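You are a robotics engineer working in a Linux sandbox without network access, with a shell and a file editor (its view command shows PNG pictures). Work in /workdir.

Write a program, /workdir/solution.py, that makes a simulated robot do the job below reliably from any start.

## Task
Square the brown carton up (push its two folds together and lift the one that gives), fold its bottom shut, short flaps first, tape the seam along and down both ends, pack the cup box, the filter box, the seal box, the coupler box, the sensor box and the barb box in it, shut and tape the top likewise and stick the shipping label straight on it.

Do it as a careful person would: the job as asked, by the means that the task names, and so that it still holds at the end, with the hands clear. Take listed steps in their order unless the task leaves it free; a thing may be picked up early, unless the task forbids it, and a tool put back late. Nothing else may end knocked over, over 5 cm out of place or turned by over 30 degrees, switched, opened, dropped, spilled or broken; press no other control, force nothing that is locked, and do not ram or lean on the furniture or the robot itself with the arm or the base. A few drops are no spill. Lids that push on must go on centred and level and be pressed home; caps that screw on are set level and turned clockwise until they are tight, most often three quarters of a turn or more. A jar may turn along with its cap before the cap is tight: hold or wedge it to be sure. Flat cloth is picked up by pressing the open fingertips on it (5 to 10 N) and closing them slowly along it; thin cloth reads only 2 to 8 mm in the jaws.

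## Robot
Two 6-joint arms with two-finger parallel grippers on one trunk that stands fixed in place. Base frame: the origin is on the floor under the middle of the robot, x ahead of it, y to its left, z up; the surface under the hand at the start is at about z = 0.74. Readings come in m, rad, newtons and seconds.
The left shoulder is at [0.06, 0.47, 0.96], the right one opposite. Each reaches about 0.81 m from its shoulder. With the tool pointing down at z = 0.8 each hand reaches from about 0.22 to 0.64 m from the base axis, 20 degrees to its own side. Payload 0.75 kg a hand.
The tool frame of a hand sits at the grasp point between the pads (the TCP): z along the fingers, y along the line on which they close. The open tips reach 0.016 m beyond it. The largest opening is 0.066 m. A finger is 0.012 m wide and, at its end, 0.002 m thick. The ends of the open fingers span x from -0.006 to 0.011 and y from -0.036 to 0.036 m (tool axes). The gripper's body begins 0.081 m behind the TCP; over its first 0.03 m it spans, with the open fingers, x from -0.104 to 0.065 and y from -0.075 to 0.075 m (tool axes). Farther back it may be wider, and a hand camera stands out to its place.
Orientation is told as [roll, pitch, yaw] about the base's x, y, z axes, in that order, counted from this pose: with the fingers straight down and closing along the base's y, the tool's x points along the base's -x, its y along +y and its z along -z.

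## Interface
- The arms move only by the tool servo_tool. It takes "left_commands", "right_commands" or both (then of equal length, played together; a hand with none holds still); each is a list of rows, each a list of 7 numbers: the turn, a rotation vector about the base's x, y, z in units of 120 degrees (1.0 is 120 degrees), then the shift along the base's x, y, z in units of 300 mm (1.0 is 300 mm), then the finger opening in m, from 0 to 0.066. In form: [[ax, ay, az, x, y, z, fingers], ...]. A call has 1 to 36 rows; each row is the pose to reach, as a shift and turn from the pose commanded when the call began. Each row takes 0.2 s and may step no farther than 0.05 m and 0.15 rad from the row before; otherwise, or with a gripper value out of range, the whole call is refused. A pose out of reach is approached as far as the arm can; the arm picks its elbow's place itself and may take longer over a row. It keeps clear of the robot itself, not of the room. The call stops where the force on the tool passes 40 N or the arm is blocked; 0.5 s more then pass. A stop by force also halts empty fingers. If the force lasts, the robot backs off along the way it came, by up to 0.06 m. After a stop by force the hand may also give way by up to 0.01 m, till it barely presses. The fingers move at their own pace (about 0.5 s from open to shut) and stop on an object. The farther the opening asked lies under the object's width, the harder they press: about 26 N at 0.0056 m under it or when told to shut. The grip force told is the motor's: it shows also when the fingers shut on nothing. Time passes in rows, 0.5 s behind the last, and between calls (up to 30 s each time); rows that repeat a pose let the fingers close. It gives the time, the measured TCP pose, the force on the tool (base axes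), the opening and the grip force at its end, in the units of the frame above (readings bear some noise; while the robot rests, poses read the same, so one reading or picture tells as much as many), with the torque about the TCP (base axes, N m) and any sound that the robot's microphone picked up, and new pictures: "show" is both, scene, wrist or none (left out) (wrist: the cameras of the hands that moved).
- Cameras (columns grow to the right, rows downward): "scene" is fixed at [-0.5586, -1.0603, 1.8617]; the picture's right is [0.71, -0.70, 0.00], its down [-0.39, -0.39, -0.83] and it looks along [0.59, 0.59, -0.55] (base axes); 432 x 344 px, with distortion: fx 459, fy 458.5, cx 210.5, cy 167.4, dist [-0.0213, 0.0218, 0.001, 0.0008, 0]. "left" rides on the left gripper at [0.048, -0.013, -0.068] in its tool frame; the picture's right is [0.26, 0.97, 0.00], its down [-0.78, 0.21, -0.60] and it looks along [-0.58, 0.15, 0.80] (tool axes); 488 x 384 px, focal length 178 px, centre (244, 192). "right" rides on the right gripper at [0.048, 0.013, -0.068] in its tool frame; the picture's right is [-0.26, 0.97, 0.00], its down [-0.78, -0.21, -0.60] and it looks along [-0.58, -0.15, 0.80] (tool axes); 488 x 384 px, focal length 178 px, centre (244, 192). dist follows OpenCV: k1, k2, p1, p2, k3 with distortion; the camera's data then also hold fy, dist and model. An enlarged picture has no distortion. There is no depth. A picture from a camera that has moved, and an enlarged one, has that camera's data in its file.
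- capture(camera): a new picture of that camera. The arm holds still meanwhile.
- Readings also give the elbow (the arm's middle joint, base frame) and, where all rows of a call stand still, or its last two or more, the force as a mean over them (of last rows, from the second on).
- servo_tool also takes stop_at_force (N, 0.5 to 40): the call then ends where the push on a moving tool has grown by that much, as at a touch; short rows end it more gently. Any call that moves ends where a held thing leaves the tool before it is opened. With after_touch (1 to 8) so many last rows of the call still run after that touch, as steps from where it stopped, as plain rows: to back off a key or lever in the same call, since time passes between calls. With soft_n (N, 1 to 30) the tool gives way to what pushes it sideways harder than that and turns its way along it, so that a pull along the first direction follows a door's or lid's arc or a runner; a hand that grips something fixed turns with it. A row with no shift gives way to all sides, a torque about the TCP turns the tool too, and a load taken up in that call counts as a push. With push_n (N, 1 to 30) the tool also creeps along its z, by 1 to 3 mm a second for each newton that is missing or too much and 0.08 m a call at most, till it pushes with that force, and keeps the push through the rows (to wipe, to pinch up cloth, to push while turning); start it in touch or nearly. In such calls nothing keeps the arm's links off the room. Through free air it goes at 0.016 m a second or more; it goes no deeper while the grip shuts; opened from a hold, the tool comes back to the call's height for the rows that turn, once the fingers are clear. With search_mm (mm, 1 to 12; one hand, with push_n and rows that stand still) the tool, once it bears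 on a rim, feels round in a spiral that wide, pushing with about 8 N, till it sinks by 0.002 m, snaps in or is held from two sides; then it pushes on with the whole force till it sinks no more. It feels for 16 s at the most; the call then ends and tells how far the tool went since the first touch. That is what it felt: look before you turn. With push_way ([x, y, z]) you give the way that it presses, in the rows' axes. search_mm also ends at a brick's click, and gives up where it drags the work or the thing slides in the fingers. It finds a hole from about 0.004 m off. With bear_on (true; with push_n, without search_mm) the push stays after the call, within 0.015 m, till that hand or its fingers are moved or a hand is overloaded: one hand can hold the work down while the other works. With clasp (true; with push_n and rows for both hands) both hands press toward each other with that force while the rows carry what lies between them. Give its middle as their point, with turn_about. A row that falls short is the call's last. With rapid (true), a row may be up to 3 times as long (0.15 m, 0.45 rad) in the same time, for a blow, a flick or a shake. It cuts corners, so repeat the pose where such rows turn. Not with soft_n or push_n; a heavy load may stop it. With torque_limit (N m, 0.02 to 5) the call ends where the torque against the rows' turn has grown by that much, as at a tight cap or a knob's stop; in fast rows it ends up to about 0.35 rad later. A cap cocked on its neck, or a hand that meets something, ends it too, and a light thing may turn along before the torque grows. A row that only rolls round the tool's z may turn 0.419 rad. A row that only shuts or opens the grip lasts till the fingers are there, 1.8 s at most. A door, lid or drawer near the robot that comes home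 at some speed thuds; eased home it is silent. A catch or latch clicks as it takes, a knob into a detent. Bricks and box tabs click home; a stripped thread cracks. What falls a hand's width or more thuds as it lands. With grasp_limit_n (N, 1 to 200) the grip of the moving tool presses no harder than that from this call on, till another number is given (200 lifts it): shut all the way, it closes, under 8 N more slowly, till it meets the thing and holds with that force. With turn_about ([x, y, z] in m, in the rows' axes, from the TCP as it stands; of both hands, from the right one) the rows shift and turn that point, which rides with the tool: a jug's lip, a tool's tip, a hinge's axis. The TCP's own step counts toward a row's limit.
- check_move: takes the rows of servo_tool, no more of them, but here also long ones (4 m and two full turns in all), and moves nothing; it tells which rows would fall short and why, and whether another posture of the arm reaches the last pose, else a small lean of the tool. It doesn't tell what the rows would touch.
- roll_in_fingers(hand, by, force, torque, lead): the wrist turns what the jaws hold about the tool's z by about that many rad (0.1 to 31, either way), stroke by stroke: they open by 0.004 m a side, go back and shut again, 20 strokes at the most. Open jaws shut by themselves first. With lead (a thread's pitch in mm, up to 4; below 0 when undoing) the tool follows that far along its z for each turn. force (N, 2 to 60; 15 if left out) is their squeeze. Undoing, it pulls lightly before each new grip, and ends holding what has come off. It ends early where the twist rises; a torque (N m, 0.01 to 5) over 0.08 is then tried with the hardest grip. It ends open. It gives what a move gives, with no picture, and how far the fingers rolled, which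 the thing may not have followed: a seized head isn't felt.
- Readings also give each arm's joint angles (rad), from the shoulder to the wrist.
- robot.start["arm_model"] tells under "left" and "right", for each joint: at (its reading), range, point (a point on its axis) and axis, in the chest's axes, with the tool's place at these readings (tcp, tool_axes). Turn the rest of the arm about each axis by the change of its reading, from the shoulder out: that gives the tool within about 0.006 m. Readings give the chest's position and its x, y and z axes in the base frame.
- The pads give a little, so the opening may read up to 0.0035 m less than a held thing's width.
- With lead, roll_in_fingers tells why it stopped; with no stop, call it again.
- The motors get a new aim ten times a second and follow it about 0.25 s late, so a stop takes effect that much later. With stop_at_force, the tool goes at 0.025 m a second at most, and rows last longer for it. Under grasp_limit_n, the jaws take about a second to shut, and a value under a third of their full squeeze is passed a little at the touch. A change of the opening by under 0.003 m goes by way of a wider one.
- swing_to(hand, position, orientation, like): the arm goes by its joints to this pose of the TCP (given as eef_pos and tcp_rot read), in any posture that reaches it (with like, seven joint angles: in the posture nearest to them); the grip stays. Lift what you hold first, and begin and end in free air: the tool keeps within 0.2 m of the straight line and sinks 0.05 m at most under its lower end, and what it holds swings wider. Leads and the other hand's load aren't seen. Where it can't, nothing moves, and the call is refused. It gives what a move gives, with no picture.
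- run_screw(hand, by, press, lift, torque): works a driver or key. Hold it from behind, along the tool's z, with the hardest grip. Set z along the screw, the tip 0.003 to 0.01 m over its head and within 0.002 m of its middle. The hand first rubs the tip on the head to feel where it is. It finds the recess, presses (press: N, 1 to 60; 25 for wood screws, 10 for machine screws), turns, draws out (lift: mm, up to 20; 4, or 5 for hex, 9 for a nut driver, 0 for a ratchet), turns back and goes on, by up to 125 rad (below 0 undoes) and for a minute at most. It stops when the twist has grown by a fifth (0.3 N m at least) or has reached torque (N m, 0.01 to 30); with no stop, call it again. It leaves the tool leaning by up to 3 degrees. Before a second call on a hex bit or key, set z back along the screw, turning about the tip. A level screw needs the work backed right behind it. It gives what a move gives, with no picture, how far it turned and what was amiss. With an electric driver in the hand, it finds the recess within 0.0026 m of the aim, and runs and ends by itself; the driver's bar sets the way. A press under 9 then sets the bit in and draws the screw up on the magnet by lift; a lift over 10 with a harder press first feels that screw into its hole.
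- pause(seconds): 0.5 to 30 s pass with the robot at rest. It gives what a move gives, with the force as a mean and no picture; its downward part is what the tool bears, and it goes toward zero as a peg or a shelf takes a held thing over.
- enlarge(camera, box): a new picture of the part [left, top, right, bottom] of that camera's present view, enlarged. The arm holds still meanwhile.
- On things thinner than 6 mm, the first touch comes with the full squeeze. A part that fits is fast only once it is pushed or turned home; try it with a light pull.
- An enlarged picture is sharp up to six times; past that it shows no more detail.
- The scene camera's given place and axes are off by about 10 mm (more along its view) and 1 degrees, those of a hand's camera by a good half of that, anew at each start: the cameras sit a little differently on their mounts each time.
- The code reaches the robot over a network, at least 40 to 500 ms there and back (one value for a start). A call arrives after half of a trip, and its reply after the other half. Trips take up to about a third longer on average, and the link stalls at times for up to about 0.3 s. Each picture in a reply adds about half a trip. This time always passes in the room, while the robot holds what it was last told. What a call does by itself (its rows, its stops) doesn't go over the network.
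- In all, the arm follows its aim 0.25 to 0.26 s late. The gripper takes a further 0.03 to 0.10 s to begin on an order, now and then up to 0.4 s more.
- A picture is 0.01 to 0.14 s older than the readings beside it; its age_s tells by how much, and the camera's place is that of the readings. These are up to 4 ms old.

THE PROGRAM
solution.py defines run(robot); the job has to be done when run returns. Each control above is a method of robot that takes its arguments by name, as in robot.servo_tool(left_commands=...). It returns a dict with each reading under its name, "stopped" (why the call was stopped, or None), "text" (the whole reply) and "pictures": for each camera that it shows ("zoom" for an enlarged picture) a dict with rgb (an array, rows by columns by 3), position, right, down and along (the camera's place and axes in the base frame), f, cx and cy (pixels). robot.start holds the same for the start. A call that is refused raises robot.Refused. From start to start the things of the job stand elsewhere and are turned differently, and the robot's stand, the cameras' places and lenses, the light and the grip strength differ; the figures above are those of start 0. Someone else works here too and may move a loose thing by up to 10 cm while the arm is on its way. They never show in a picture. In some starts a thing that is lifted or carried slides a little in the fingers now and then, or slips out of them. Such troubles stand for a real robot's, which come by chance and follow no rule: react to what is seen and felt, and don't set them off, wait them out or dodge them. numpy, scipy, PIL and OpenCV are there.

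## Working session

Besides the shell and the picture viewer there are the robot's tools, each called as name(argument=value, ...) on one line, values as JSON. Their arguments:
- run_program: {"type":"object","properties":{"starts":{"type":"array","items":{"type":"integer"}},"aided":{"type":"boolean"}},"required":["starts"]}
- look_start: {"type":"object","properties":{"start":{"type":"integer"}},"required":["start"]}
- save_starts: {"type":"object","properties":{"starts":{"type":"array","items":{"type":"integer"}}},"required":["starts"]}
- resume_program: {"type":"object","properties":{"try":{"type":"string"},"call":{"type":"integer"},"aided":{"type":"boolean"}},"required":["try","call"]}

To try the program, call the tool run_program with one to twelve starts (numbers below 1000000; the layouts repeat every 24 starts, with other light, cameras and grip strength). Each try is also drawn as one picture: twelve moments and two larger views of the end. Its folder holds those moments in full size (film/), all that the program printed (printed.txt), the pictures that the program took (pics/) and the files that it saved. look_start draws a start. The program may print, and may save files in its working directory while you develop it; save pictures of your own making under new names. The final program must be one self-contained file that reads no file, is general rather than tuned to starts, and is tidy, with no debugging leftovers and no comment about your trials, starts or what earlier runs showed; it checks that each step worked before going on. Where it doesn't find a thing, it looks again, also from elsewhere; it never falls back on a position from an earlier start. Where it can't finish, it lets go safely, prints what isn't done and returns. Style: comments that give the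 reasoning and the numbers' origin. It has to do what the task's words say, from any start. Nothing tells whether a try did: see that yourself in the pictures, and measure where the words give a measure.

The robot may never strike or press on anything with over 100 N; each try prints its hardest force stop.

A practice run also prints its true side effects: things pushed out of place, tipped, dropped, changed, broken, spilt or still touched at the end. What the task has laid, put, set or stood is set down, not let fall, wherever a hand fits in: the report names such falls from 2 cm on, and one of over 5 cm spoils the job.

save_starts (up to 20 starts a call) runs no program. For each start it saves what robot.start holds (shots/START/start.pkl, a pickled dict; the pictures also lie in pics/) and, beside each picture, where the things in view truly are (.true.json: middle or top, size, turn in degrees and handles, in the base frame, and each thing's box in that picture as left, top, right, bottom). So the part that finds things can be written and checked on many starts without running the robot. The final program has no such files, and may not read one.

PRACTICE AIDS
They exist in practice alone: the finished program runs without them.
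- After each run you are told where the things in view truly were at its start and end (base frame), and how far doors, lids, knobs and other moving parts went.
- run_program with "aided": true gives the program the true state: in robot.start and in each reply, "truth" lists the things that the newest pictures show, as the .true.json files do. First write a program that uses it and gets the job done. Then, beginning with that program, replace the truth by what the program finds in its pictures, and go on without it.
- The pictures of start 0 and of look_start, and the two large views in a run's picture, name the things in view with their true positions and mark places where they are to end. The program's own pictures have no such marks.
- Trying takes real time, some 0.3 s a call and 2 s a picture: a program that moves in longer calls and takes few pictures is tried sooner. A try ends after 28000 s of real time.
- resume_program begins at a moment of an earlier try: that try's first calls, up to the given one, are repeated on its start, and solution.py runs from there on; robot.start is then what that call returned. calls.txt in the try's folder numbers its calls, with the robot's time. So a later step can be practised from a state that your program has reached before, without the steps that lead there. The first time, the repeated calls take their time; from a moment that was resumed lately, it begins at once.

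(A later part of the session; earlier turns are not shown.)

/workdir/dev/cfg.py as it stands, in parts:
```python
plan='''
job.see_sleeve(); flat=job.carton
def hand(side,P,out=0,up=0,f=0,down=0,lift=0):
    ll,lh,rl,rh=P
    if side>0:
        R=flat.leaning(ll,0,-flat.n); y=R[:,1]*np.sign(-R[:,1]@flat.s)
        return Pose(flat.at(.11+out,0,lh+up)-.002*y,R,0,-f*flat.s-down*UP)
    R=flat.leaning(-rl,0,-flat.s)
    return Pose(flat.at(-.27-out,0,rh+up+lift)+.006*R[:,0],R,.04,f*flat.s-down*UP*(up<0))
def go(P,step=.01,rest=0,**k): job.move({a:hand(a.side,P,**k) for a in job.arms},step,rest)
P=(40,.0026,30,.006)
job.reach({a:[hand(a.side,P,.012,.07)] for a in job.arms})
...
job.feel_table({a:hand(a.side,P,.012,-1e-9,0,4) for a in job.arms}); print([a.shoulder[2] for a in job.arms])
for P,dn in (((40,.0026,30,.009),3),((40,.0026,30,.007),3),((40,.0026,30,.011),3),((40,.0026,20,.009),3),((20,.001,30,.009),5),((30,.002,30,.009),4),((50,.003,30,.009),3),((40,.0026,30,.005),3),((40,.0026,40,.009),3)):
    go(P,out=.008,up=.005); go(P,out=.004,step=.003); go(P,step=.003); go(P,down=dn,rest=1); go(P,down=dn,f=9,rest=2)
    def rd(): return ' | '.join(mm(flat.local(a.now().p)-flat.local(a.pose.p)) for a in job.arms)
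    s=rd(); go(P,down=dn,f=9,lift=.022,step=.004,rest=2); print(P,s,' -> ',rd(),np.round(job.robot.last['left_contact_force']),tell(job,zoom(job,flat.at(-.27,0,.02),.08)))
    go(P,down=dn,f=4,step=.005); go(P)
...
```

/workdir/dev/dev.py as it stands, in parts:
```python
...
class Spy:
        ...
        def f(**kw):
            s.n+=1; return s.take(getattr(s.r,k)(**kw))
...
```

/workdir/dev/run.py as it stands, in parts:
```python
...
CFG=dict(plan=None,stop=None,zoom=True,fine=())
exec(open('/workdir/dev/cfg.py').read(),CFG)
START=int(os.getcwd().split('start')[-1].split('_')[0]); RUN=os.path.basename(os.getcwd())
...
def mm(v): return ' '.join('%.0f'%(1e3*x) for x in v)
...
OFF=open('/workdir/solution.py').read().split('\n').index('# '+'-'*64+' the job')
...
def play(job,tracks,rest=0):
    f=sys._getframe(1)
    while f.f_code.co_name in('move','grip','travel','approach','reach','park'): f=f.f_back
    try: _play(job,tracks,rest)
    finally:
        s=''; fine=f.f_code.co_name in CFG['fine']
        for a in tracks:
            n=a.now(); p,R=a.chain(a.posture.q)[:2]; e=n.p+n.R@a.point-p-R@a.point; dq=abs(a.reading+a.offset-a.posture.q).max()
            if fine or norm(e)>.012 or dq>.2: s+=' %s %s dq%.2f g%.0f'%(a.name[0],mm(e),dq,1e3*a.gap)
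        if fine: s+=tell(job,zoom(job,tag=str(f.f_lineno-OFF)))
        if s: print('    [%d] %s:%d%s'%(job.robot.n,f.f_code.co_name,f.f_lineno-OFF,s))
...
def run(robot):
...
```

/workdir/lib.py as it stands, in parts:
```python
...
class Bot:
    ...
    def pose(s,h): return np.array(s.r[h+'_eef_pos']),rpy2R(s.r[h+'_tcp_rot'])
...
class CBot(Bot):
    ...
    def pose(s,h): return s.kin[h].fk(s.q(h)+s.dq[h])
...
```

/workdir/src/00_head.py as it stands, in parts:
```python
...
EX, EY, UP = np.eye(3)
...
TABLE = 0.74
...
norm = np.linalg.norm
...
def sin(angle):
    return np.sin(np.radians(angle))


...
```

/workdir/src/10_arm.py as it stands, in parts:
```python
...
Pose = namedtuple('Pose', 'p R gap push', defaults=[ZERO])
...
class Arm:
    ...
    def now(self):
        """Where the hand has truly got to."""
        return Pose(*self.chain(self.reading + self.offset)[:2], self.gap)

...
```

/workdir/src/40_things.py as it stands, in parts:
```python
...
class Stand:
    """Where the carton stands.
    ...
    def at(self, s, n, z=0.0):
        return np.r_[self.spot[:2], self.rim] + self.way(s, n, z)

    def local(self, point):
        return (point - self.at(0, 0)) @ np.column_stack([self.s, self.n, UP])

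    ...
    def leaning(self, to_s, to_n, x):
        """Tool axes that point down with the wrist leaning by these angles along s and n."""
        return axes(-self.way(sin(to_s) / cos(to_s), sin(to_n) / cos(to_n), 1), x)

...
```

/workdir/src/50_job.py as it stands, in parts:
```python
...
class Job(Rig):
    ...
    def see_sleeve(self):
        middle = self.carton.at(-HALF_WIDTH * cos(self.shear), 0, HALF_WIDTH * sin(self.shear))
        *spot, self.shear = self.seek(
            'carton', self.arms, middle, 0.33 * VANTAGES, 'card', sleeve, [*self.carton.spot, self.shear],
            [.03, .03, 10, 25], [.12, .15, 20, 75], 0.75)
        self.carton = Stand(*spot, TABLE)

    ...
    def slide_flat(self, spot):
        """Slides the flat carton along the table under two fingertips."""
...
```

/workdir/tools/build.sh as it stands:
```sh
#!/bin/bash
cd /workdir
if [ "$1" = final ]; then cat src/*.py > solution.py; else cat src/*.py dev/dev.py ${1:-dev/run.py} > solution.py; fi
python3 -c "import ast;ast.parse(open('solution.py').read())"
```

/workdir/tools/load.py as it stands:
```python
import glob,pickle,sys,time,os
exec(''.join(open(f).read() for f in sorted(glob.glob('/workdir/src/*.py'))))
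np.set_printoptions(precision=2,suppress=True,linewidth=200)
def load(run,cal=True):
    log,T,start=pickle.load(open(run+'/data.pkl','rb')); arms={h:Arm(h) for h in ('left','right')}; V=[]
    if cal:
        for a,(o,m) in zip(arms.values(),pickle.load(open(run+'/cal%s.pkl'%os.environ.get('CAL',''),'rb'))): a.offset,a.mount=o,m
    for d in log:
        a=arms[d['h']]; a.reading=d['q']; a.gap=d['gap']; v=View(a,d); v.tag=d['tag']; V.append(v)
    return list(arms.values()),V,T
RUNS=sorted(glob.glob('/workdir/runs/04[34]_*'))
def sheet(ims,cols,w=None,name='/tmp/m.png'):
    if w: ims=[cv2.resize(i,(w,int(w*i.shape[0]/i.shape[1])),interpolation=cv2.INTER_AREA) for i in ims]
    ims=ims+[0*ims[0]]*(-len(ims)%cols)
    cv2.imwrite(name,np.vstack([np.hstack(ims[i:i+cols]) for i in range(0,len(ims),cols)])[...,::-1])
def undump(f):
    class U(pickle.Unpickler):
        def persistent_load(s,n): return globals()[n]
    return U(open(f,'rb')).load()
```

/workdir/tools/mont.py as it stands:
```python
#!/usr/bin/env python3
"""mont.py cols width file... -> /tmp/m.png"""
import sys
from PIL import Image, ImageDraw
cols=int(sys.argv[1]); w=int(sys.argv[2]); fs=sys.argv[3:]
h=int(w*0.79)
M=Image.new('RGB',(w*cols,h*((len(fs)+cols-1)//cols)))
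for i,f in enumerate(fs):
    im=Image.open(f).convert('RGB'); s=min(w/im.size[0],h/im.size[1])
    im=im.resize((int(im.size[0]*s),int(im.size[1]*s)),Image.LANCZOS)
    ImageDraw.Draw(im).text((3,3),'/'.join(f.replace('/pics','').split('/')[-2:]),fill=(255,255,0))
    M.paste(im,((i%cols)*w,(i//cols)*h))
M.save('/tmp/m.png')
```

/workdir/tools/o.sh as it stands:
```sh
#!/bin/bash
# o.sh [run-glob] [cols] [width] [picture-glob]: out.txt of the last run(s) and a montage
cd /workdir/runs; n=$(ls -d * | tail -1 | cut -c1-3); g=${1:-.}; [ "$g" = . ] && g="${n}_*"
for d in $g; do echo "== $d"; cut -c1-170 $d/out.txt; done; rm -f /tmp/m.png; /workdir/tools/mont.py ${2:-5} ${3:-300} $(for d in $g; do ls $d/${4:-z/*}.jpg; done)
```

```bash
cd /workdir; tools/o.sh
```

```text
== 047_start20
resumed 58 dt -0.1 dq 0.004
   see carton: 364 96 [94.  4.] q0.95
[np.float64(0.9600984761493058), np.float64(0.954)]
    [70] go:-641 l -7 -13 0 dq0.04 g0 r -10 20 -2 dq0.04 g40
(40, 0.0026, 30, 0.009) -0 -1 -1 | 6 3 -3  ->  -12 -8 0 | 20 -8 -2 [-2.  2.  1.]  carton 364 89 742 y-85 t0 b[0 -0 - 0] sq2
    [72] go:-641 r -6 15 -2 dq0.04 g40
    [73] go:-641 r -6 13 -2 dq0.03 g40
    [78] go:-641 l -7 -11 -0 dq0.03 g0 r -1 15 1 dq0.03 g39
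    [79] go:-641 l -7 -13 0 dq0.03 g0 r -9 19 -1 dq0.05 g40
(40, 0.0026, 30, 0.007) -10 -7 -0 | 15 -0 1  ->  -12 -7 0 | 19 -8 -1 [-2.  1.  1.]  carton 362 92 746 y-83 t2 sq2
    [81] go:-641 r -8 15 1 dq0.03 g40
    [82] go:-641 r -6 14 0 dq0.04 g40
    [87] go:-641 l -9 -13 -0 dq0.04 g0 r -7 18 -2 dq0.04 g40
    [88] go:-641 l -9 -14 -0 dq0.04 g0 r -9 20 -1 dq0.05 g40
(40, 0.0026, 30, 0.011) -12 -10 -0 | 19 -6 -2  ->  -13 -9 -0 | 20 -7 -1 [-2.  0.  0.]  carton 361 91 746 y-81 t2 sq2
    [90] go:-641 r -6 13 -3 dq0.03 g40
    [96] go:-641 l -7 -13 1 dq0.04 g0 r -8 21 -2 dq0.05 g40
    [97] go:-641 l -7 -13 1 dq0.04 g0 r -9 22 -1 dq0.05 g40
(40, 0.0026, 20, 0.009) -12 -8 1 | 22 -7 -2  ->  -13 -7 1 | 23 -7 -1 [-3.  2.  1.]  carton 364 91 746 y-81 t2 sq2
    [99] go:-641 r -4 16 -2 dq0.03 g40
    [105] go:-641 r -4 16 -1 dq0.03 g40
    [106] go:-641 l -7 -14 -0 dq0.04 g0 r -9 20 -2 dq0.05 g40
(20, 0.001, 30, 0.009) -8 -4 -0 | 16 -3 -1  ->  -13 -8 -0 | 21 -7 -2 [-2.  2.  1.]  carton 361 88 745 y-79 t2 sq2
    [108] go:-641 r -7 16 -1 dq0.04 g40
    [109] go:-641 r -2 14 -1 dq0.04 g40
    [114] go:-641 l -8 -12 -1 dq0.04 g0 r -5 16 -1 dq0.04 g40
    [115] go:-641 l -7 -13 -0 dq0.04 g0 r -10 18 -2 dq0.05 g40
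(30, 0.002, 30, 0.009) -11 -8 -1 | 17 -4 -1  ->  -12 -8 -0 | 19 -9 -2 [-2.  2.  1.]  carton 363 91 746 y-78 t2 sq2
    [117] go:-641 l -6 -10 -1 dq0.03 g0 r -7 14 -1 dq0.04 g40
    [118] go:-641 r -5 13 -1 dq0.03 g40
    [123] go:-641 l -7 -10 -1 dq0.03 g0 r -5 18 -0 dq0.04 g40
    [124] go:-641 l -7 -12 -1 dq0.04 g0 r -9 19 -2 dq0.05 g40
(50, 0.003, 30, 0.009) -10 -7 -1 | 19 -4 -0  ->  -11 -8 -1 | 20 -8 -2 [-1.  1.  1.]  carton 363 93 746 y-77 t2 sq2
    [126] go:-641 r -7 15 -1 dq0.03 g40
    [127] go:-641 r -3 12 -2 dq0.03 g40
    [132] go:-641 l -6 -11 0 dq0.03 g0 r 2 15 3 dq0.03 g39
    [133] go:-641 l -8 -13 0 dq0.04 g0 r -11 21 -2 dq0.05 g40
(40, 0.0026, 30, 0.005) -11 -7 0 | 14 3 3  ->  -12 -8 0 | 21 -10 -2 [-1.  1.  1.]  carton 369 92 746 y-76 t2 sq2
    [135] go:-641 r -7 17 3 dq0.04 g40
    [136] go:-641 r -7 17 3 dq0.04 g40
    [141] go:-641 l -7 -13 -0 dq0.04 g0 r -2 15 1 dq0.03 g40
    [142] go:-641 l -7 -13 0 dq0.04 g0 r -13 18 -3 dq0.05 g40
(40, 0.0026, 40, 0.009) -12 -8 -0 | 15 -1 1  ->  -13 -8 0 | 19 -12 -3 [-2.  1.  1.]  carton 376 94 746 y-76 t2 b[0 -0 - 0] sq2
    [144] go:-641 r -8 15 1 dq0.04 g40
    [145] go:-641 r -7 15 1 dq0.03 g40
real 203s
```

```bash
cd /workdir; tools/mont.py 3 420 $(ls runs/047_start20/z/*.jpg | sed -n '1p;2p') runs/047_start20/film/07*.png
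```

```text
(no output)
```

View /tmp/m.png

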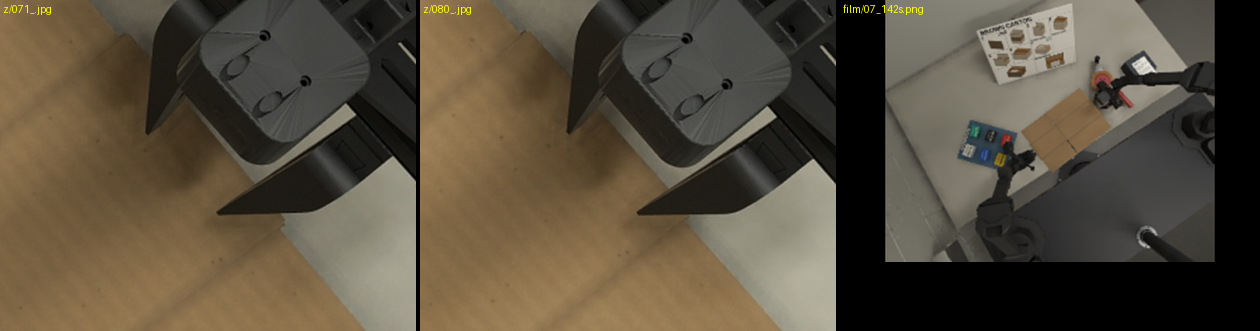

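```bash
cd /workdir; cat > /tmp/s.py <<'EOF'
exec(open('/workdir/tools/load.py').read())
np.set_printoptions(precision=4)
d=undump('states/046_start20_69.pkl')[0]; print([a.shoulder for a in d['arms']],d['gun'],[np.degrees(a.offset) for a in d['arms']])
EOF
python3 /tmp/s.py; python3 - <<'EOF'
s=open('/workdir/dev/cfg.py').read()
s=s.replace("job.see_sleeve(); flat=job.carton","job.see_sleeve(); job.slide_flat(np.array([.36,.135,88])); job.see_sleeve(); flat=job.carton")
s=s.replace("P=(40,.0026,30,.006)","P=(20,.001,15,.003)")
i=s.index("for P,dn in"); j=s.index("\n",i)
s=s[:i]+"for P,dn in (((20,.001,15,.009),5),((20,.001,15,.007),5),((20,.001,15,.005),5),((20,.001,22,.008),5),((20,.001,0,.005),5),((20,.001,-12,.005),5),((10,.001,15,.008),5),((30,.002,15,.008),5),((0,.001,0,.005),5),((30,.002,0,.005),5)):"+s[j:]
s=s.replace("    go(P,out=.008,up=.005);","    go(P,out=.008,up=.015); go(P,out=.008,up=.004,step=.005);")
open('/workdir/dev/cfg.py','w').write(s)
s=open('/workdir/dev/run.py').read()
s=s.replace("if fine or norm(e)>.012 or dq>.2:","if fine or (norm(e)>.012 or dq>.2) and f.f_lineno>OFF:")
open('/workdir/dev/run.py','w').write(s)
EOF
tools/build.sh
```

```text
[array([0.06  , 0.47  , 0.9602]), array([ 0.06  , -0.47  ,  0.9609])] [ 0.3943 -0.3039  8.6968] [array([ 1.6191,  0.4938, -0.5558, -1.77  , -1.7046, -1.9609]), array([-2.2127, -0.3759,  0.8395,  3.1555,  2.2679,  3.1865])]
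```

resume_program(try="046_start20", call=58, aided=true)

```text
start 20: the program ran to its end; ended at 285 s after 115 calls; force stops 0; side effects: none; picture: runs/048_start20/film.png
truly, at the start (base frame, m): brown carton middle [0.409, 0.059, 0.742], turned -74.0 degrees; cup box middle [0.599, 0.407, 0.765], turned 135.0 degrees; brown carton inside top [0.369, 0.047, 0.823], turned -74.0 degrees; filter box middle [0.535, 0.478, 0.765], turned 128.0 degrees; seal box middle [0.539, 0.354, 0.765], turned 130.0 degrees; coupler box middle [0.475, 0.425, 0.765], turned 137.0 degrees; sensor box middle [0.479, 0.3, 0.765], turned 136.0 degrees; barb box middle [0.416, 0.372, 0.765], turned 129.0 degrees; shipping label middle [0.409, -0.455, 0.815], turned -89.0 degrees; brown carton front bottom flap middle [0.324, 0.034, 0.742], turned to 0.0 degrees (shut 90.0, open 0.0); brown carton left bottom flap middle [0.319, 0.064, 0.748], turned to 0.0 degrees (shut 90.0, open 0.0); brown carton back bottom flap middle [0.369, -0.119, 0.751], turned to 0.0 degrees (shut 90.0, open 0.0); brown carton left wall middle [0.401, 0.088, 0.748], turned to 2.0 degrees (shut 90.0, open 0.0); brown carton back wall middle [0.454, -0.094, 0.751], turned to 178.0 degrees (shut 90.0, open 0.0); parts board middle [0.513, 0.395, 0.744], turned 132.0 degrees; brown carton left top flap middle [0.482, 0.112, 0.748], turned to 0.0 degrees (shut 90.0, open 0.0)
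truly, at the end (base frame, m): brown carton middle [0.367, 0.121, 0.742], turned -89.0 degrees; cup box middle [0.6, 0.416, 0.765], turned 136.0 degrees; brown carton inside top [0.324, 0.12, 0.823], turned -89.0 degrees; filter box middle [0.535, 0.486, 0.765], turned 129.0 degrees; seal box middle [0.542, 0.362, 0.765], turned 131.0 degrees; coupler box middle [0.476, 0.431, 0.765], turned 138.0 degrees; sensor box middle [0.483, 0.307, 0.765], turned 137.0 degrees; barb box middle [0.418, 0.377, 0.765], turned 130.0 degrees; shipping label middle [0.409, -0.455, 0.815], turned -89.0 degrees; brown carton right wall middle [0.371, -0.069, 0.745], turned to 2.0 degrees (shut 90.0, open 0.0); brown carton back wall middle [0.37, -0.038, 0.751], turned to 178.0 degrees (shut 90.0, open 0.0); brown carton left wall middle [0.366, 0.152, 0.748], turned to 2.0 degrees (shut 90.0, open 0.0); brown carton right bottom flap middle [0.286, -0.071, 0.745], turned to 0.1 degrees (shut 90.0, open 0.0); brown carton right top flap middle [0.456, -0.067, 0.745], turned to 0.0 degrees (shut 90.0, open 0.0); brown carton left bottom flap middle [0.281, 0.15, 0.748], turned to 0.0 degrees (shut 90.0, open 0.0); brown carton back bottom flap middle [0.281, -0.041, 0.751], turned to 0.1 degrees (shut 90.0, open 0.0)
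truly, parts that move: brown carton front bottom flap turns from 90 (shut) to 0 (open) degrees: 0 at the start, 0 to 0.1 on the way, 0.1 at the end; brown carton left bottom flap turns from 90 (shut) to 0 (open) degrees: 0 at the start, 0 to 0 on the way, 0 at the end; brown carton back bottom flap turns from 90 (shut) to 0 (open) degrees: 0 at the start, 0 to 0.1 on the way, 0.1 at the end; brown carton left wall turns from 90 (shut) to 0 (open) degrees: 2 at the start, 2 to 2 on the way, 2 at the end; brown carton back wall turns from 90 (shut) to 0 (open) degrees: 178 at the start, 178 to 178 on the way, 178 at the end; brown carton left top flap turns from 90 (shut) to 0 (open) degrees: 0 at the start, 0 to 0 on the way, 0 at the end; brown carton front top flap turns from 90 (shut) to 0 (open) degrees: 0 at the start, 0 to 0 on the way, 0 at the end; brown carton right wall turns from 90 (shut) to 0 (open) degrees: 2 at the start, 2 to 2 on the way, 2 at the end
```

```bash
cd /workdir; tools/o.sh
```

```text
== 048_start20
resumed 58 dt -0.1 dq 0.004
   see carton: 363 95 [94.  5.] q0.95
    [64] slide_flat:169 r 10 -7 1 dq0.02 g0
[66] 140s slide_flat carton 362 136 742 y-88 t0 sq2
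   see carton: 361 132 [91.  4.] q0.94
[np.float64(0.9604541860956548), np.float64(0.9605192796107453)]
(20, 0.001, 15, 0.009) -0 1 -1 | 6 0 3  ->  -13 -8 -0 | 21 -8 7 [-1.  3.  1.]  carton 359 124 742 y-86 t0 b[0 -0 - 0] sq2
(20, 0.001, 15, 0.007) -14 -8 -0 | 20 -7 6  ->  -15 -7 0 | 21 -7 7 [-3.  2.  1.]  carton 359 123 743 y-86 t0 sq2
(20, 0.001, 15, 0.005) -1 0 -0 | 20 -6 6  ->  -7 -2 -0 | 20 -6 6 [-1.  3.  1.]  carton 362 130 742 y-87 t0 sq2
(20, 0.001, 22, 0.008) -3 0 -0 | 14 -3 4  ->  -3 0 -0 | 19 -7 6 [-2. 10. 10.]  carton 364 133 745 y-87 t2 sq2
(20, 0.001, 0, 0.005) -14 -7 1 | 21 -8 5  ->  -14 -7 1 | 24 -8 8 [-2.  2.  0.]  carton 363 124 744 y-86 t1 sq2
(20, 0.001, -12, 0.005) -12 -5 0 | 23 -9 3  ->  -13 -6 -0 | 24 -9 7 [-2.  2.  1.]  carton 364 124 745 y-87 t1 sq2
(10, 0.001, 15, 0.008) -14 -5 -1 | 20 -8 5  ->  -15 -6 -1 | 22 -6 8 [-2.  2.  2.]  carton 364 121 744 y-87 t1 sq2
(30, 0.002, 15, 0.008) -13 -9 -0 | 20 -8 4  ->  -14 -8 0 | 22 -7 8 [-2.  1.  1.]  carton 365 125 745 y-88 t2 sq2
(0, 0.001, 0, 0.005) -15 -5 0 | 22 -7 5  ->  -16 -5 0 | 24 -8 7 [-2.  2.  1.]  carton 366 118 744 y-88 t1 sq2
(30, 0.002, 0, 0.005) -7 -2 -1 | 21 -7 5  ->  -9 -3 -1 | 22 -7 7 [-1.  6.  6.]  carton 368 124 742 y-89 t0 sq2
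real 126s
```

View /tmp/m.png

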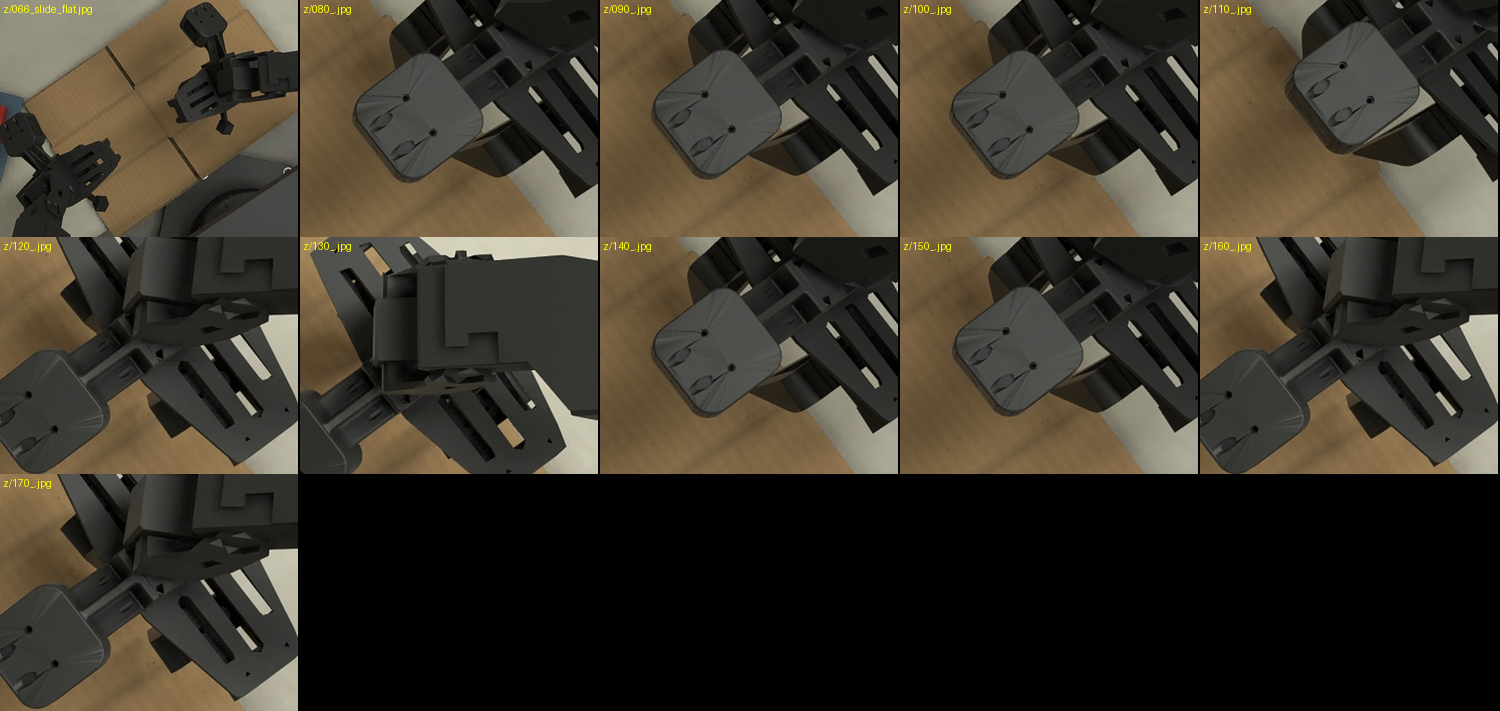

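```bash
cd /workdir; python3 - <<'EOF'
s=open('/workdir/dev/cfg.py').read()
s=s.replace("job.see_sleeve(); job.slide_flat(np.array([.36,.135,88])); job.see_sleeve(); flat=job.carton","job.see_sleeve(); flat=Stand(*(job.carton.spot-[0,.006,0]),TABLE)")
s=s.replace("    go(P,out=.008,up=.015); go(P,out=.008,up=.004,step=.005); go(P,out=.004,step=.003); go(P,step=.003);","    go(P,out=.014,up=.015); go(P,out=.014,up=.002,step=.005); go(P,out=.004,step=.003); go(P,step=.003);")
s=s.replace("flat.at(-.27-out,0,","flat.at(-.265-2*out,0,")
s=s.replace("go(P,down=dn,rest=1); go(P,down=dn,f=9,rest=2)","go(P,down=dn,rest=1); s0=mm(flat.local(job.right.now().p)-flat.local(job.right.pose.p)); go(P,down=dn,f=9,rest=2)").replace("print(P,s,","print(P,s0,':',s,")
open('/workdir/dev/cfg.py','w').write(s)
EOF
tools/build.sh
```

```text
(no output)
```

resume_program(try="048_start20", call=66, aided=true)

```text
start 20: the program ran to its end; ended at 298 s after 107 calls; force stops 0; side effects: none; picture: runs/049_start20/film.png
truly, at the start (base frame, m): brown carton middle [0.409, 0.059, 0.742], turned -74.0 degrees; cup box middle [0.599, 0.407, 0.765], turned 135.0 degrees; brown carton inside top [0.369, 0.047, 0.823], turned -74.0 degrees; filter box middle [0.535, 0.478, 0.765], turned 128.0 degrees; seal box middle [0.539, 0.354, 0.765], turned 130.0 degrees; coupler box middle [0.475, 0.425, 0.765], turned 137.0 degrees; sensor box middle [0.479, 0.3, 0.765], turned 136.0 degrees; barb box middle [0.416, 0.372, 0.765], turned 129.0 degrees; shipping label middle [0.409, -0.455, 0.815], turned -89.0 degrees; brown carton front bottom flap middle [0.324, 0.034, 0.742], turned to 0.0 degrees (shut 90.0, open 0.0); brown carton left bottom flap middle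 [0.319, 0.064, 0.748], turned to 0.0 degrees (shut 90.0, open 0.0); brown carton back bottom flap middle [0.369, -0.119, 0.751], turned to 0.0 degrees (shut 90.0, open 0.0); brown carton left wall middle [0.401, 0.088, 0.748], turned to 2.0 degrees (shut 90.0, open 0.0); brown carton back wall middle [0.454, -0.094, 0.751], turned to 178.0 degrees (shut 90.0, open 0.0); parts board middle [0.513, 0.395, 0.744], turned 132.0 degrees; brown carton left top flap middle [0.482, 0.112, 0.748], turned to 0.0 degrees (shut 90.0, open 0.0)
truly, at the end (base frame, m): brown carton middle [0.371, 0.133, 0.742], turned -88.0 degrees; cup box middle [0.601, 0.418, 0.765], turned 136.0 degrees; brown carton inside top [0.328, 0.132, 0.823], turned -88.0 degrees; filter box middle [0.535, 0.488, 0.765], turned 129.0 degrees; seal box middle [0.542, 0.364, 0.765], turned 131.0 degrees; coupler box middle [0.477, 0.434, 0.765], turned 139.0 degrees; sensor box middle [0.484, 0.309, 0.765], turned 137.0 degrees; barb box middle [0.419, 0.379, 0.765], turned 131.0 degrees; shipping label middle [0.409, -0.455, 0.815], turned -89.0 degrees; brown carton left wall middle [0.369, 0.163, 0.748], turned to 2.0 degrees (shut 90.0, open 0.0); brown carton right wall middle [0.377, -0.057, 0.745], turned to 2.0 degrees (shut 90.0, open 0.0); brown carton left bottom flap middle [0.285, 0.16, 0.748], turned to 0.0 degrees (shut 90.0, open 0.0); brown carton right bottom flap middle [0.293, -0.06, 0.745], turned to 0.0 degrees (shut 90.0, open 0.0); brown carton back wall middle [0.376, -0.026, 0.751], turned to 178.0 degrees (shut 90.0, open 0.0); brown carton left top flap middle [0.454, 0.167, 0.748], turned to 0.0 degrees (shut 90.0, open 0.0); red tape gun middle [0.438, -0.277, 0.769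], turned 9.0 degrees
truly, parts that move: brown carton front bottom flap turns from 90 (shut) to 0 (open) degrees: 0 at the start, 0 to 0.2 on the way, 0.2 at the end; brown carton left bottom flap turns from 90 (shut) to 0 (open) degrees: 0 at the start, 0 to 0 on the way, 0 at the end; brown carton back bottom flap turns from 90 (shut) to 0 (open) degrees: 0 at the start, 0 to 0.1 on the way, 0.1 at the end; brown carton left wall turns from 90 (shut) to 0 (open) degrees: 2 at the start, 2 to 7.1 on the way, 2 at the end; brown carton back wall turns from 90 (shut) to 0 (open) degrees: 178 at the start, 172.9 to 178 on the way, 178 at the end; brown carton left top flap turns from 90 (shut) to 0 (open) degrees: 0 at the start, 0 to 0 on the way, 0 at the end; brown carton front top flap turns from 90 (shut) to 0 (open) degrees: 0 at the start, 0 to 0.3 on the way, 0.3 at the end; brown carton back top flap turns from 90 (shut) to 0 (open) degrees: 0 at the start, 0 to 0.1 on the way, 0.1 at the end
```

```bash
cd /workdir; tools/o.sh
```

```text
== 049_start20
resumed 66 dt 0.0 dq 0.005
   see carton: 361 132 [91.  4.] q0.94
[np.float64(0.9607670033294033), np.float64(0.9610393112300643)]
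(20, 0.001, 15, 0.009) -0 1 1 : 0 2 -0 | 2 1 2  ->  -13 -7 0 | 22 -8 8 [-4.  1.  1.]  carton 359 118 742 y-86 t0 b[0 -0 - 0] sq2
(20, 0.001, 15, 0.007) -1 1 0 : 1 0 -0 | 2 1 2  ->  1 1 0 | 3 1 1 [-3. 13. 10.]  carton 361 132 744 y-88 t1 sq7
(20, 0.001, 15, 0.005) -0 2 -0 : 2 1 -0 | 3 1 1  ->  1 2 0 | 4 1 1 [-2. 14.  8.]  carton 364 134 749 y-88 t4 sq2
(20, 0.001, 22, 0.008) 0 1 1 : 1 0 -0 | 3 1 2  ->  1 1 -0 | 4 3 2 [-3. 13. 11.]  carton 364 133 744 y-88 t1 sq7
(20, 0.001, 0, 0.005) -0 1 1 : 3 1 -0 | 3 -0 2  ->  2 2 1 | 3 1 2 [-2. 14.  7.]  carton 365 134 748 y-88 t3 sq2
(20, 0.001, -12, 0.005) 0 2 2 : 3 0 -0 | 2 0 1  ->  2 1 0 | 3 2 2 [-4. 16. 11.]  carton 366 135 748 y-88 t3 sq2
(10, 0.001, 15, 0.008) 1 1 1 : 2 1 -1 | 3 1 1  ->  2 1 -1 | 3 2 1 [-2. 15. 12.]  carton 367 133 748 y-88 t3 sq2
(30, 0.002, 15, 0.008) 1 1 1 : 1 2 -0 | 2 1 1  ->  1 2 -0 | 3 2 3 [-2. 12.  5.]  carton 368 133 746 y-88 t2 sq5
(0, 0.001, 0, 0.005) -0 2 1 : 2 1 -1 | -0 3 2  ->  2 1 -1 | 1 2 2 [-2. 13.  7.]  carton 369 132 748 y-88 t3 sq2
(30, 0.002, 0, 0.005) -0 1 1 : 3 2 -1 | 3 2 3  ->  2 2 -0 | 3 2 2 [-4. 12.  9.]  carton 371 134 748 y-88 t3 sq2
real 132s
```

```bash
cd /workdir; python3 - <<'EOF'
s=open('/workdir/dev/cfg.py').read()
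s=s.replace("    if side>0:\n","    if side>0 and ll<0:\n        R=flat.leaning(-ll,0,flat.s); return Pose(flat.at(.11+out,0,.012*sin(-ll)+lh+up)+.006*R[:,0],R,.04,-f*flat.s-down*UP)\n    if side>0:\n")
i=s.index("for P,dn in"); j=s.index("\n",i)
s=s[:i]+"for P,dn in (((-16,0,20,.007),4),((-16,0,20,.005),4),((-22,0,20,.005),4),((-22,0,20,.007),4),((-12,0,20,.005),4),((-16,0,20,.003),4),((24,.0015,20,.005),4),((24,.0015,30,.005),4),((24,.0015,30,.006),4),((24,.0015,30,.009),4),((-28,0,20,.005),4)):"+s[j:]
s=s.replace("print(P,s0,':',s,' -> ',rd(),np.round(job.robot.last['left_contact_force']),","print(P,s,' -> ',rd(),")
open('/workdir/dev/cfg.py','w').write(s)
EOF
tools/build.sh
```

```text
(no output)
```

resume_program(try="048_start20", call=66, aided=true)

```text
start 20: the program ran to its end; ended at 313 s after 117 calls; force stops 0; side effects: none; picture: runs/050_start20/film.png
truly, at the start (base frame, m): brown carton middle [0.409, 0.059, 0.742], turned -74.0 degrees; cup box middle [0.599, 0.407, 0.765], turned 135.0 degrees; brown carton inside top [0.369, 0.047, 0.823], turned -74.0 degrees; filter box middle [0.535, 0.478, 0.765], turned 128.0 degrees; seal box middle [0.539, 0.354, 0.765], turned 130.0 degrees; coupler box middle [0.475, 0.425, 0.765], turned 137.0 degrees; sensor box middle [0.479, 0.3, 0.765], turned 136.0 degrees; barb box middle [0.416, 0.372, 0.765], turned 129.0 degrees; shipping label middle [0.409, -0.455, 0.815], turned -89.0 degrees; brown carton front bottom flap middle [0.324, 0.034, 0.742], turned to 0.0 degrees (shut 90.0, open 0.0); brown carton left bottom flap middle [0.319, 0.064, 0.748], turned to 0.0 degrees (shut 90.0, open 0.0); brown carton back bottom flap middle [0.369, -0.119, 0.751],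 turned to 0.0 degrees (shut 90.0, open 0.0); brown carton left wall middle [0.401, 0.088, 0.748], turned to 2.0 degrees (shut 90.0, open 0.0); brown carton back wall middle [0.454, -0.094, 0.751], turned to 178.0 degrees (shut 90.0, open 0.0); parts board middle [0.513, 0.395, 0.744], turned 132.0 degrees; brown carton left top flap middle [0.482, 0.112, 0.748], turned to 0.0 degrees (shut 90.0, open 0.0)
truly, at the end (base frame, m): brown carton middle [0.36, 0.134, 0.742], turned -88.0 degrees; cup box middle [0.6, 0.416, 0.765], turned 136.0 degrees; brown carton inside top [0.318, 0.132, 0.823], turned -88.0 degrees; filter box middle [0.535, 0.486, 0.765], turned 129.0 degrees; seal box middle [0.542, 0.362, 0.765], turned 131.0 degrees; coupler box middle [0.476, 0.431, 0.765], turned 138.0 degrees; sensor box middle [0.483, 0.307, 0.765], turned 137.0 degrees; barb box middle [0.418, 0.377, 0.765], turned 130.0 degrees; shipping label middle [0.409, -0.455, 0.815], turned -89.0 degrees; brown carton left wall middle [0.358, 0.164, 0.748], turned to 2.0 degrees (shut 90.0, open 0.0); brown carton right wall middle [0.367, -0.056, 0.745], turned to 2.0 degrees (shut 90.0, open 0.0); brown carton left top flap middle [0.443, 0.167, 0.748], turned to 0.0 degrees (shut 90.0, open 0.0); brown carton left bottom flap middle [0.274, 0.16, 0.748], turned to -0.0 degrees (shut 90.0, open 0.0); red tape gun middle [0.438, -0.277, 0.769], turned 9.0 degrees; brown carton back wall middle [0.366, -0.026, 0.751], turned to 178.0 degrees (shut 90.0, open 0.0); brown carton right bottom flap middle [0.282, -0.06, 0.745], turned to 0.2 degrees (shut 90.0, open 0.0)
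truly, parts that move: brown carton front bottom flap turns from 90 (shut) to 0 (open) degrees: 0 at the start, 0 to 0.4 on the way, 0.3 at the end; brown carton left bottom flap turns from 90 (shut) to 0 (open) degrees: 0 at the start, 0 to 0 on the way, -0 at the end; brown carton back bottom flap turns from 90 (shut) to 0 (open) degrees: 0 at the start, 0 to 0.1 on the way, 0.1 at the end; brown carton left wall turns from 90 (shut) to 0 (open) degrees: 2 at the start, 2 to 9.5 on the way, 2 at the end; brown carton back wall turns from 90 (shut) to 0 (open) degrees: 178 at the start, 170.5 to 178 on the way, 178 at the end; brown carton left top flap turns from 90 (shut) to 0 (open) degrees: 0 at the start, 0 to 0 on the way, 0 at the end; brown carton front top flap turns from 90 (shut) to 0 (open) degrees: 0.3 at the start, 0.2 to 0.3 on the way, 0.2 at the end; brown carton right bottom flap turns from 90 (shut) to 0 (open) degrees: 0 at the start, 0 to 0.3 on the way, 0.2 at the end
```

```bash
cd /workdir; tools/o.sh
```

```text
== 050_start20
resumed 66 dt 0.0 dq 0.005
   see carton: 361 133 [91.  4.] q0.94
[np.float64(0.960526574966052), np.float64(0.9605084382326108)]
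(-16, 0, 20, 0.007) 2 1 1 | 5 -1 1  ->  1 1 0 | 6 -1 1  carton 362 135 745 y-88 t2 sq5
(-16, 0, 20, 0.005) 2 1 0 | 5 -2 1  ->  0 1 1 | 5 -2 0  carton 360 135 744 y-88 t1 sq5
(-22, 0, 20, 0.005) 3 3 1 | 6 -2 2  ->  2 4 1 | 7 -0 2  carton 360 137 745 y-88 t1 sq6
(-22, 0, 20, 0.007) 2 3 1 | 6 -2 1  ->  1 3 1 | 6 -1 2  carton 360 136 746 y-88 t2 b[-0 0 - 0] sq6
(-12, 0, 20, 0.005) 2 1 -0 | 5 -1 2  ->  0 0 -0 | 5 1 3  carton 360 134 742 y-88 t0 b[-0 0 0 -] sq10
(-16, 0, 20, 0.003) 0 1 0 | 5 0 1  ->  -1 1 1 | 5 -0 2  carton 360 134 748 y-88 t3 b[-0 0 0 -] sq2
(24, 0.0015, 20, 0.005) -1 2 -0 | 1 1 0  ->  -1 1 -1 | 2 4 2  carton 378 132 749 y-88 t4 b[-0 0 0 0] t[-0 - - -] sq2
(24, 0.0015, 30, 0.005) 1 1 -1 | 2 3 2  ->  -2 -1 -1 | 0 -2 -1  carton 376 131 747 y-88 t2 b[-0 0 0 0] t[-0 - - -] sq2
(24, 0.0015, 30, 0.006) 0 1 -1 | 2 3 1  ->  -1 2 -0 | 2 -1 0  carton 377 132 744 y-88 t1 b[-0 0 0 0] t[-0 - - -] sq6
(24, 0.0015, 30, 0.009) -0 1 -0 | 2 1 0  ->  -2 0 -0 | 1 -2 -0  carton 378 131 745 y-88 t2 b[-0 0 0 0] sq5
(-28, 0, 20, 0.005) 2 4 1 | 5 -0 1  ->  1 3 1 | 5 -0 1  carton 359 134 742 y-87 t0 b[-0 0 - 0] sq9
real 141s
```

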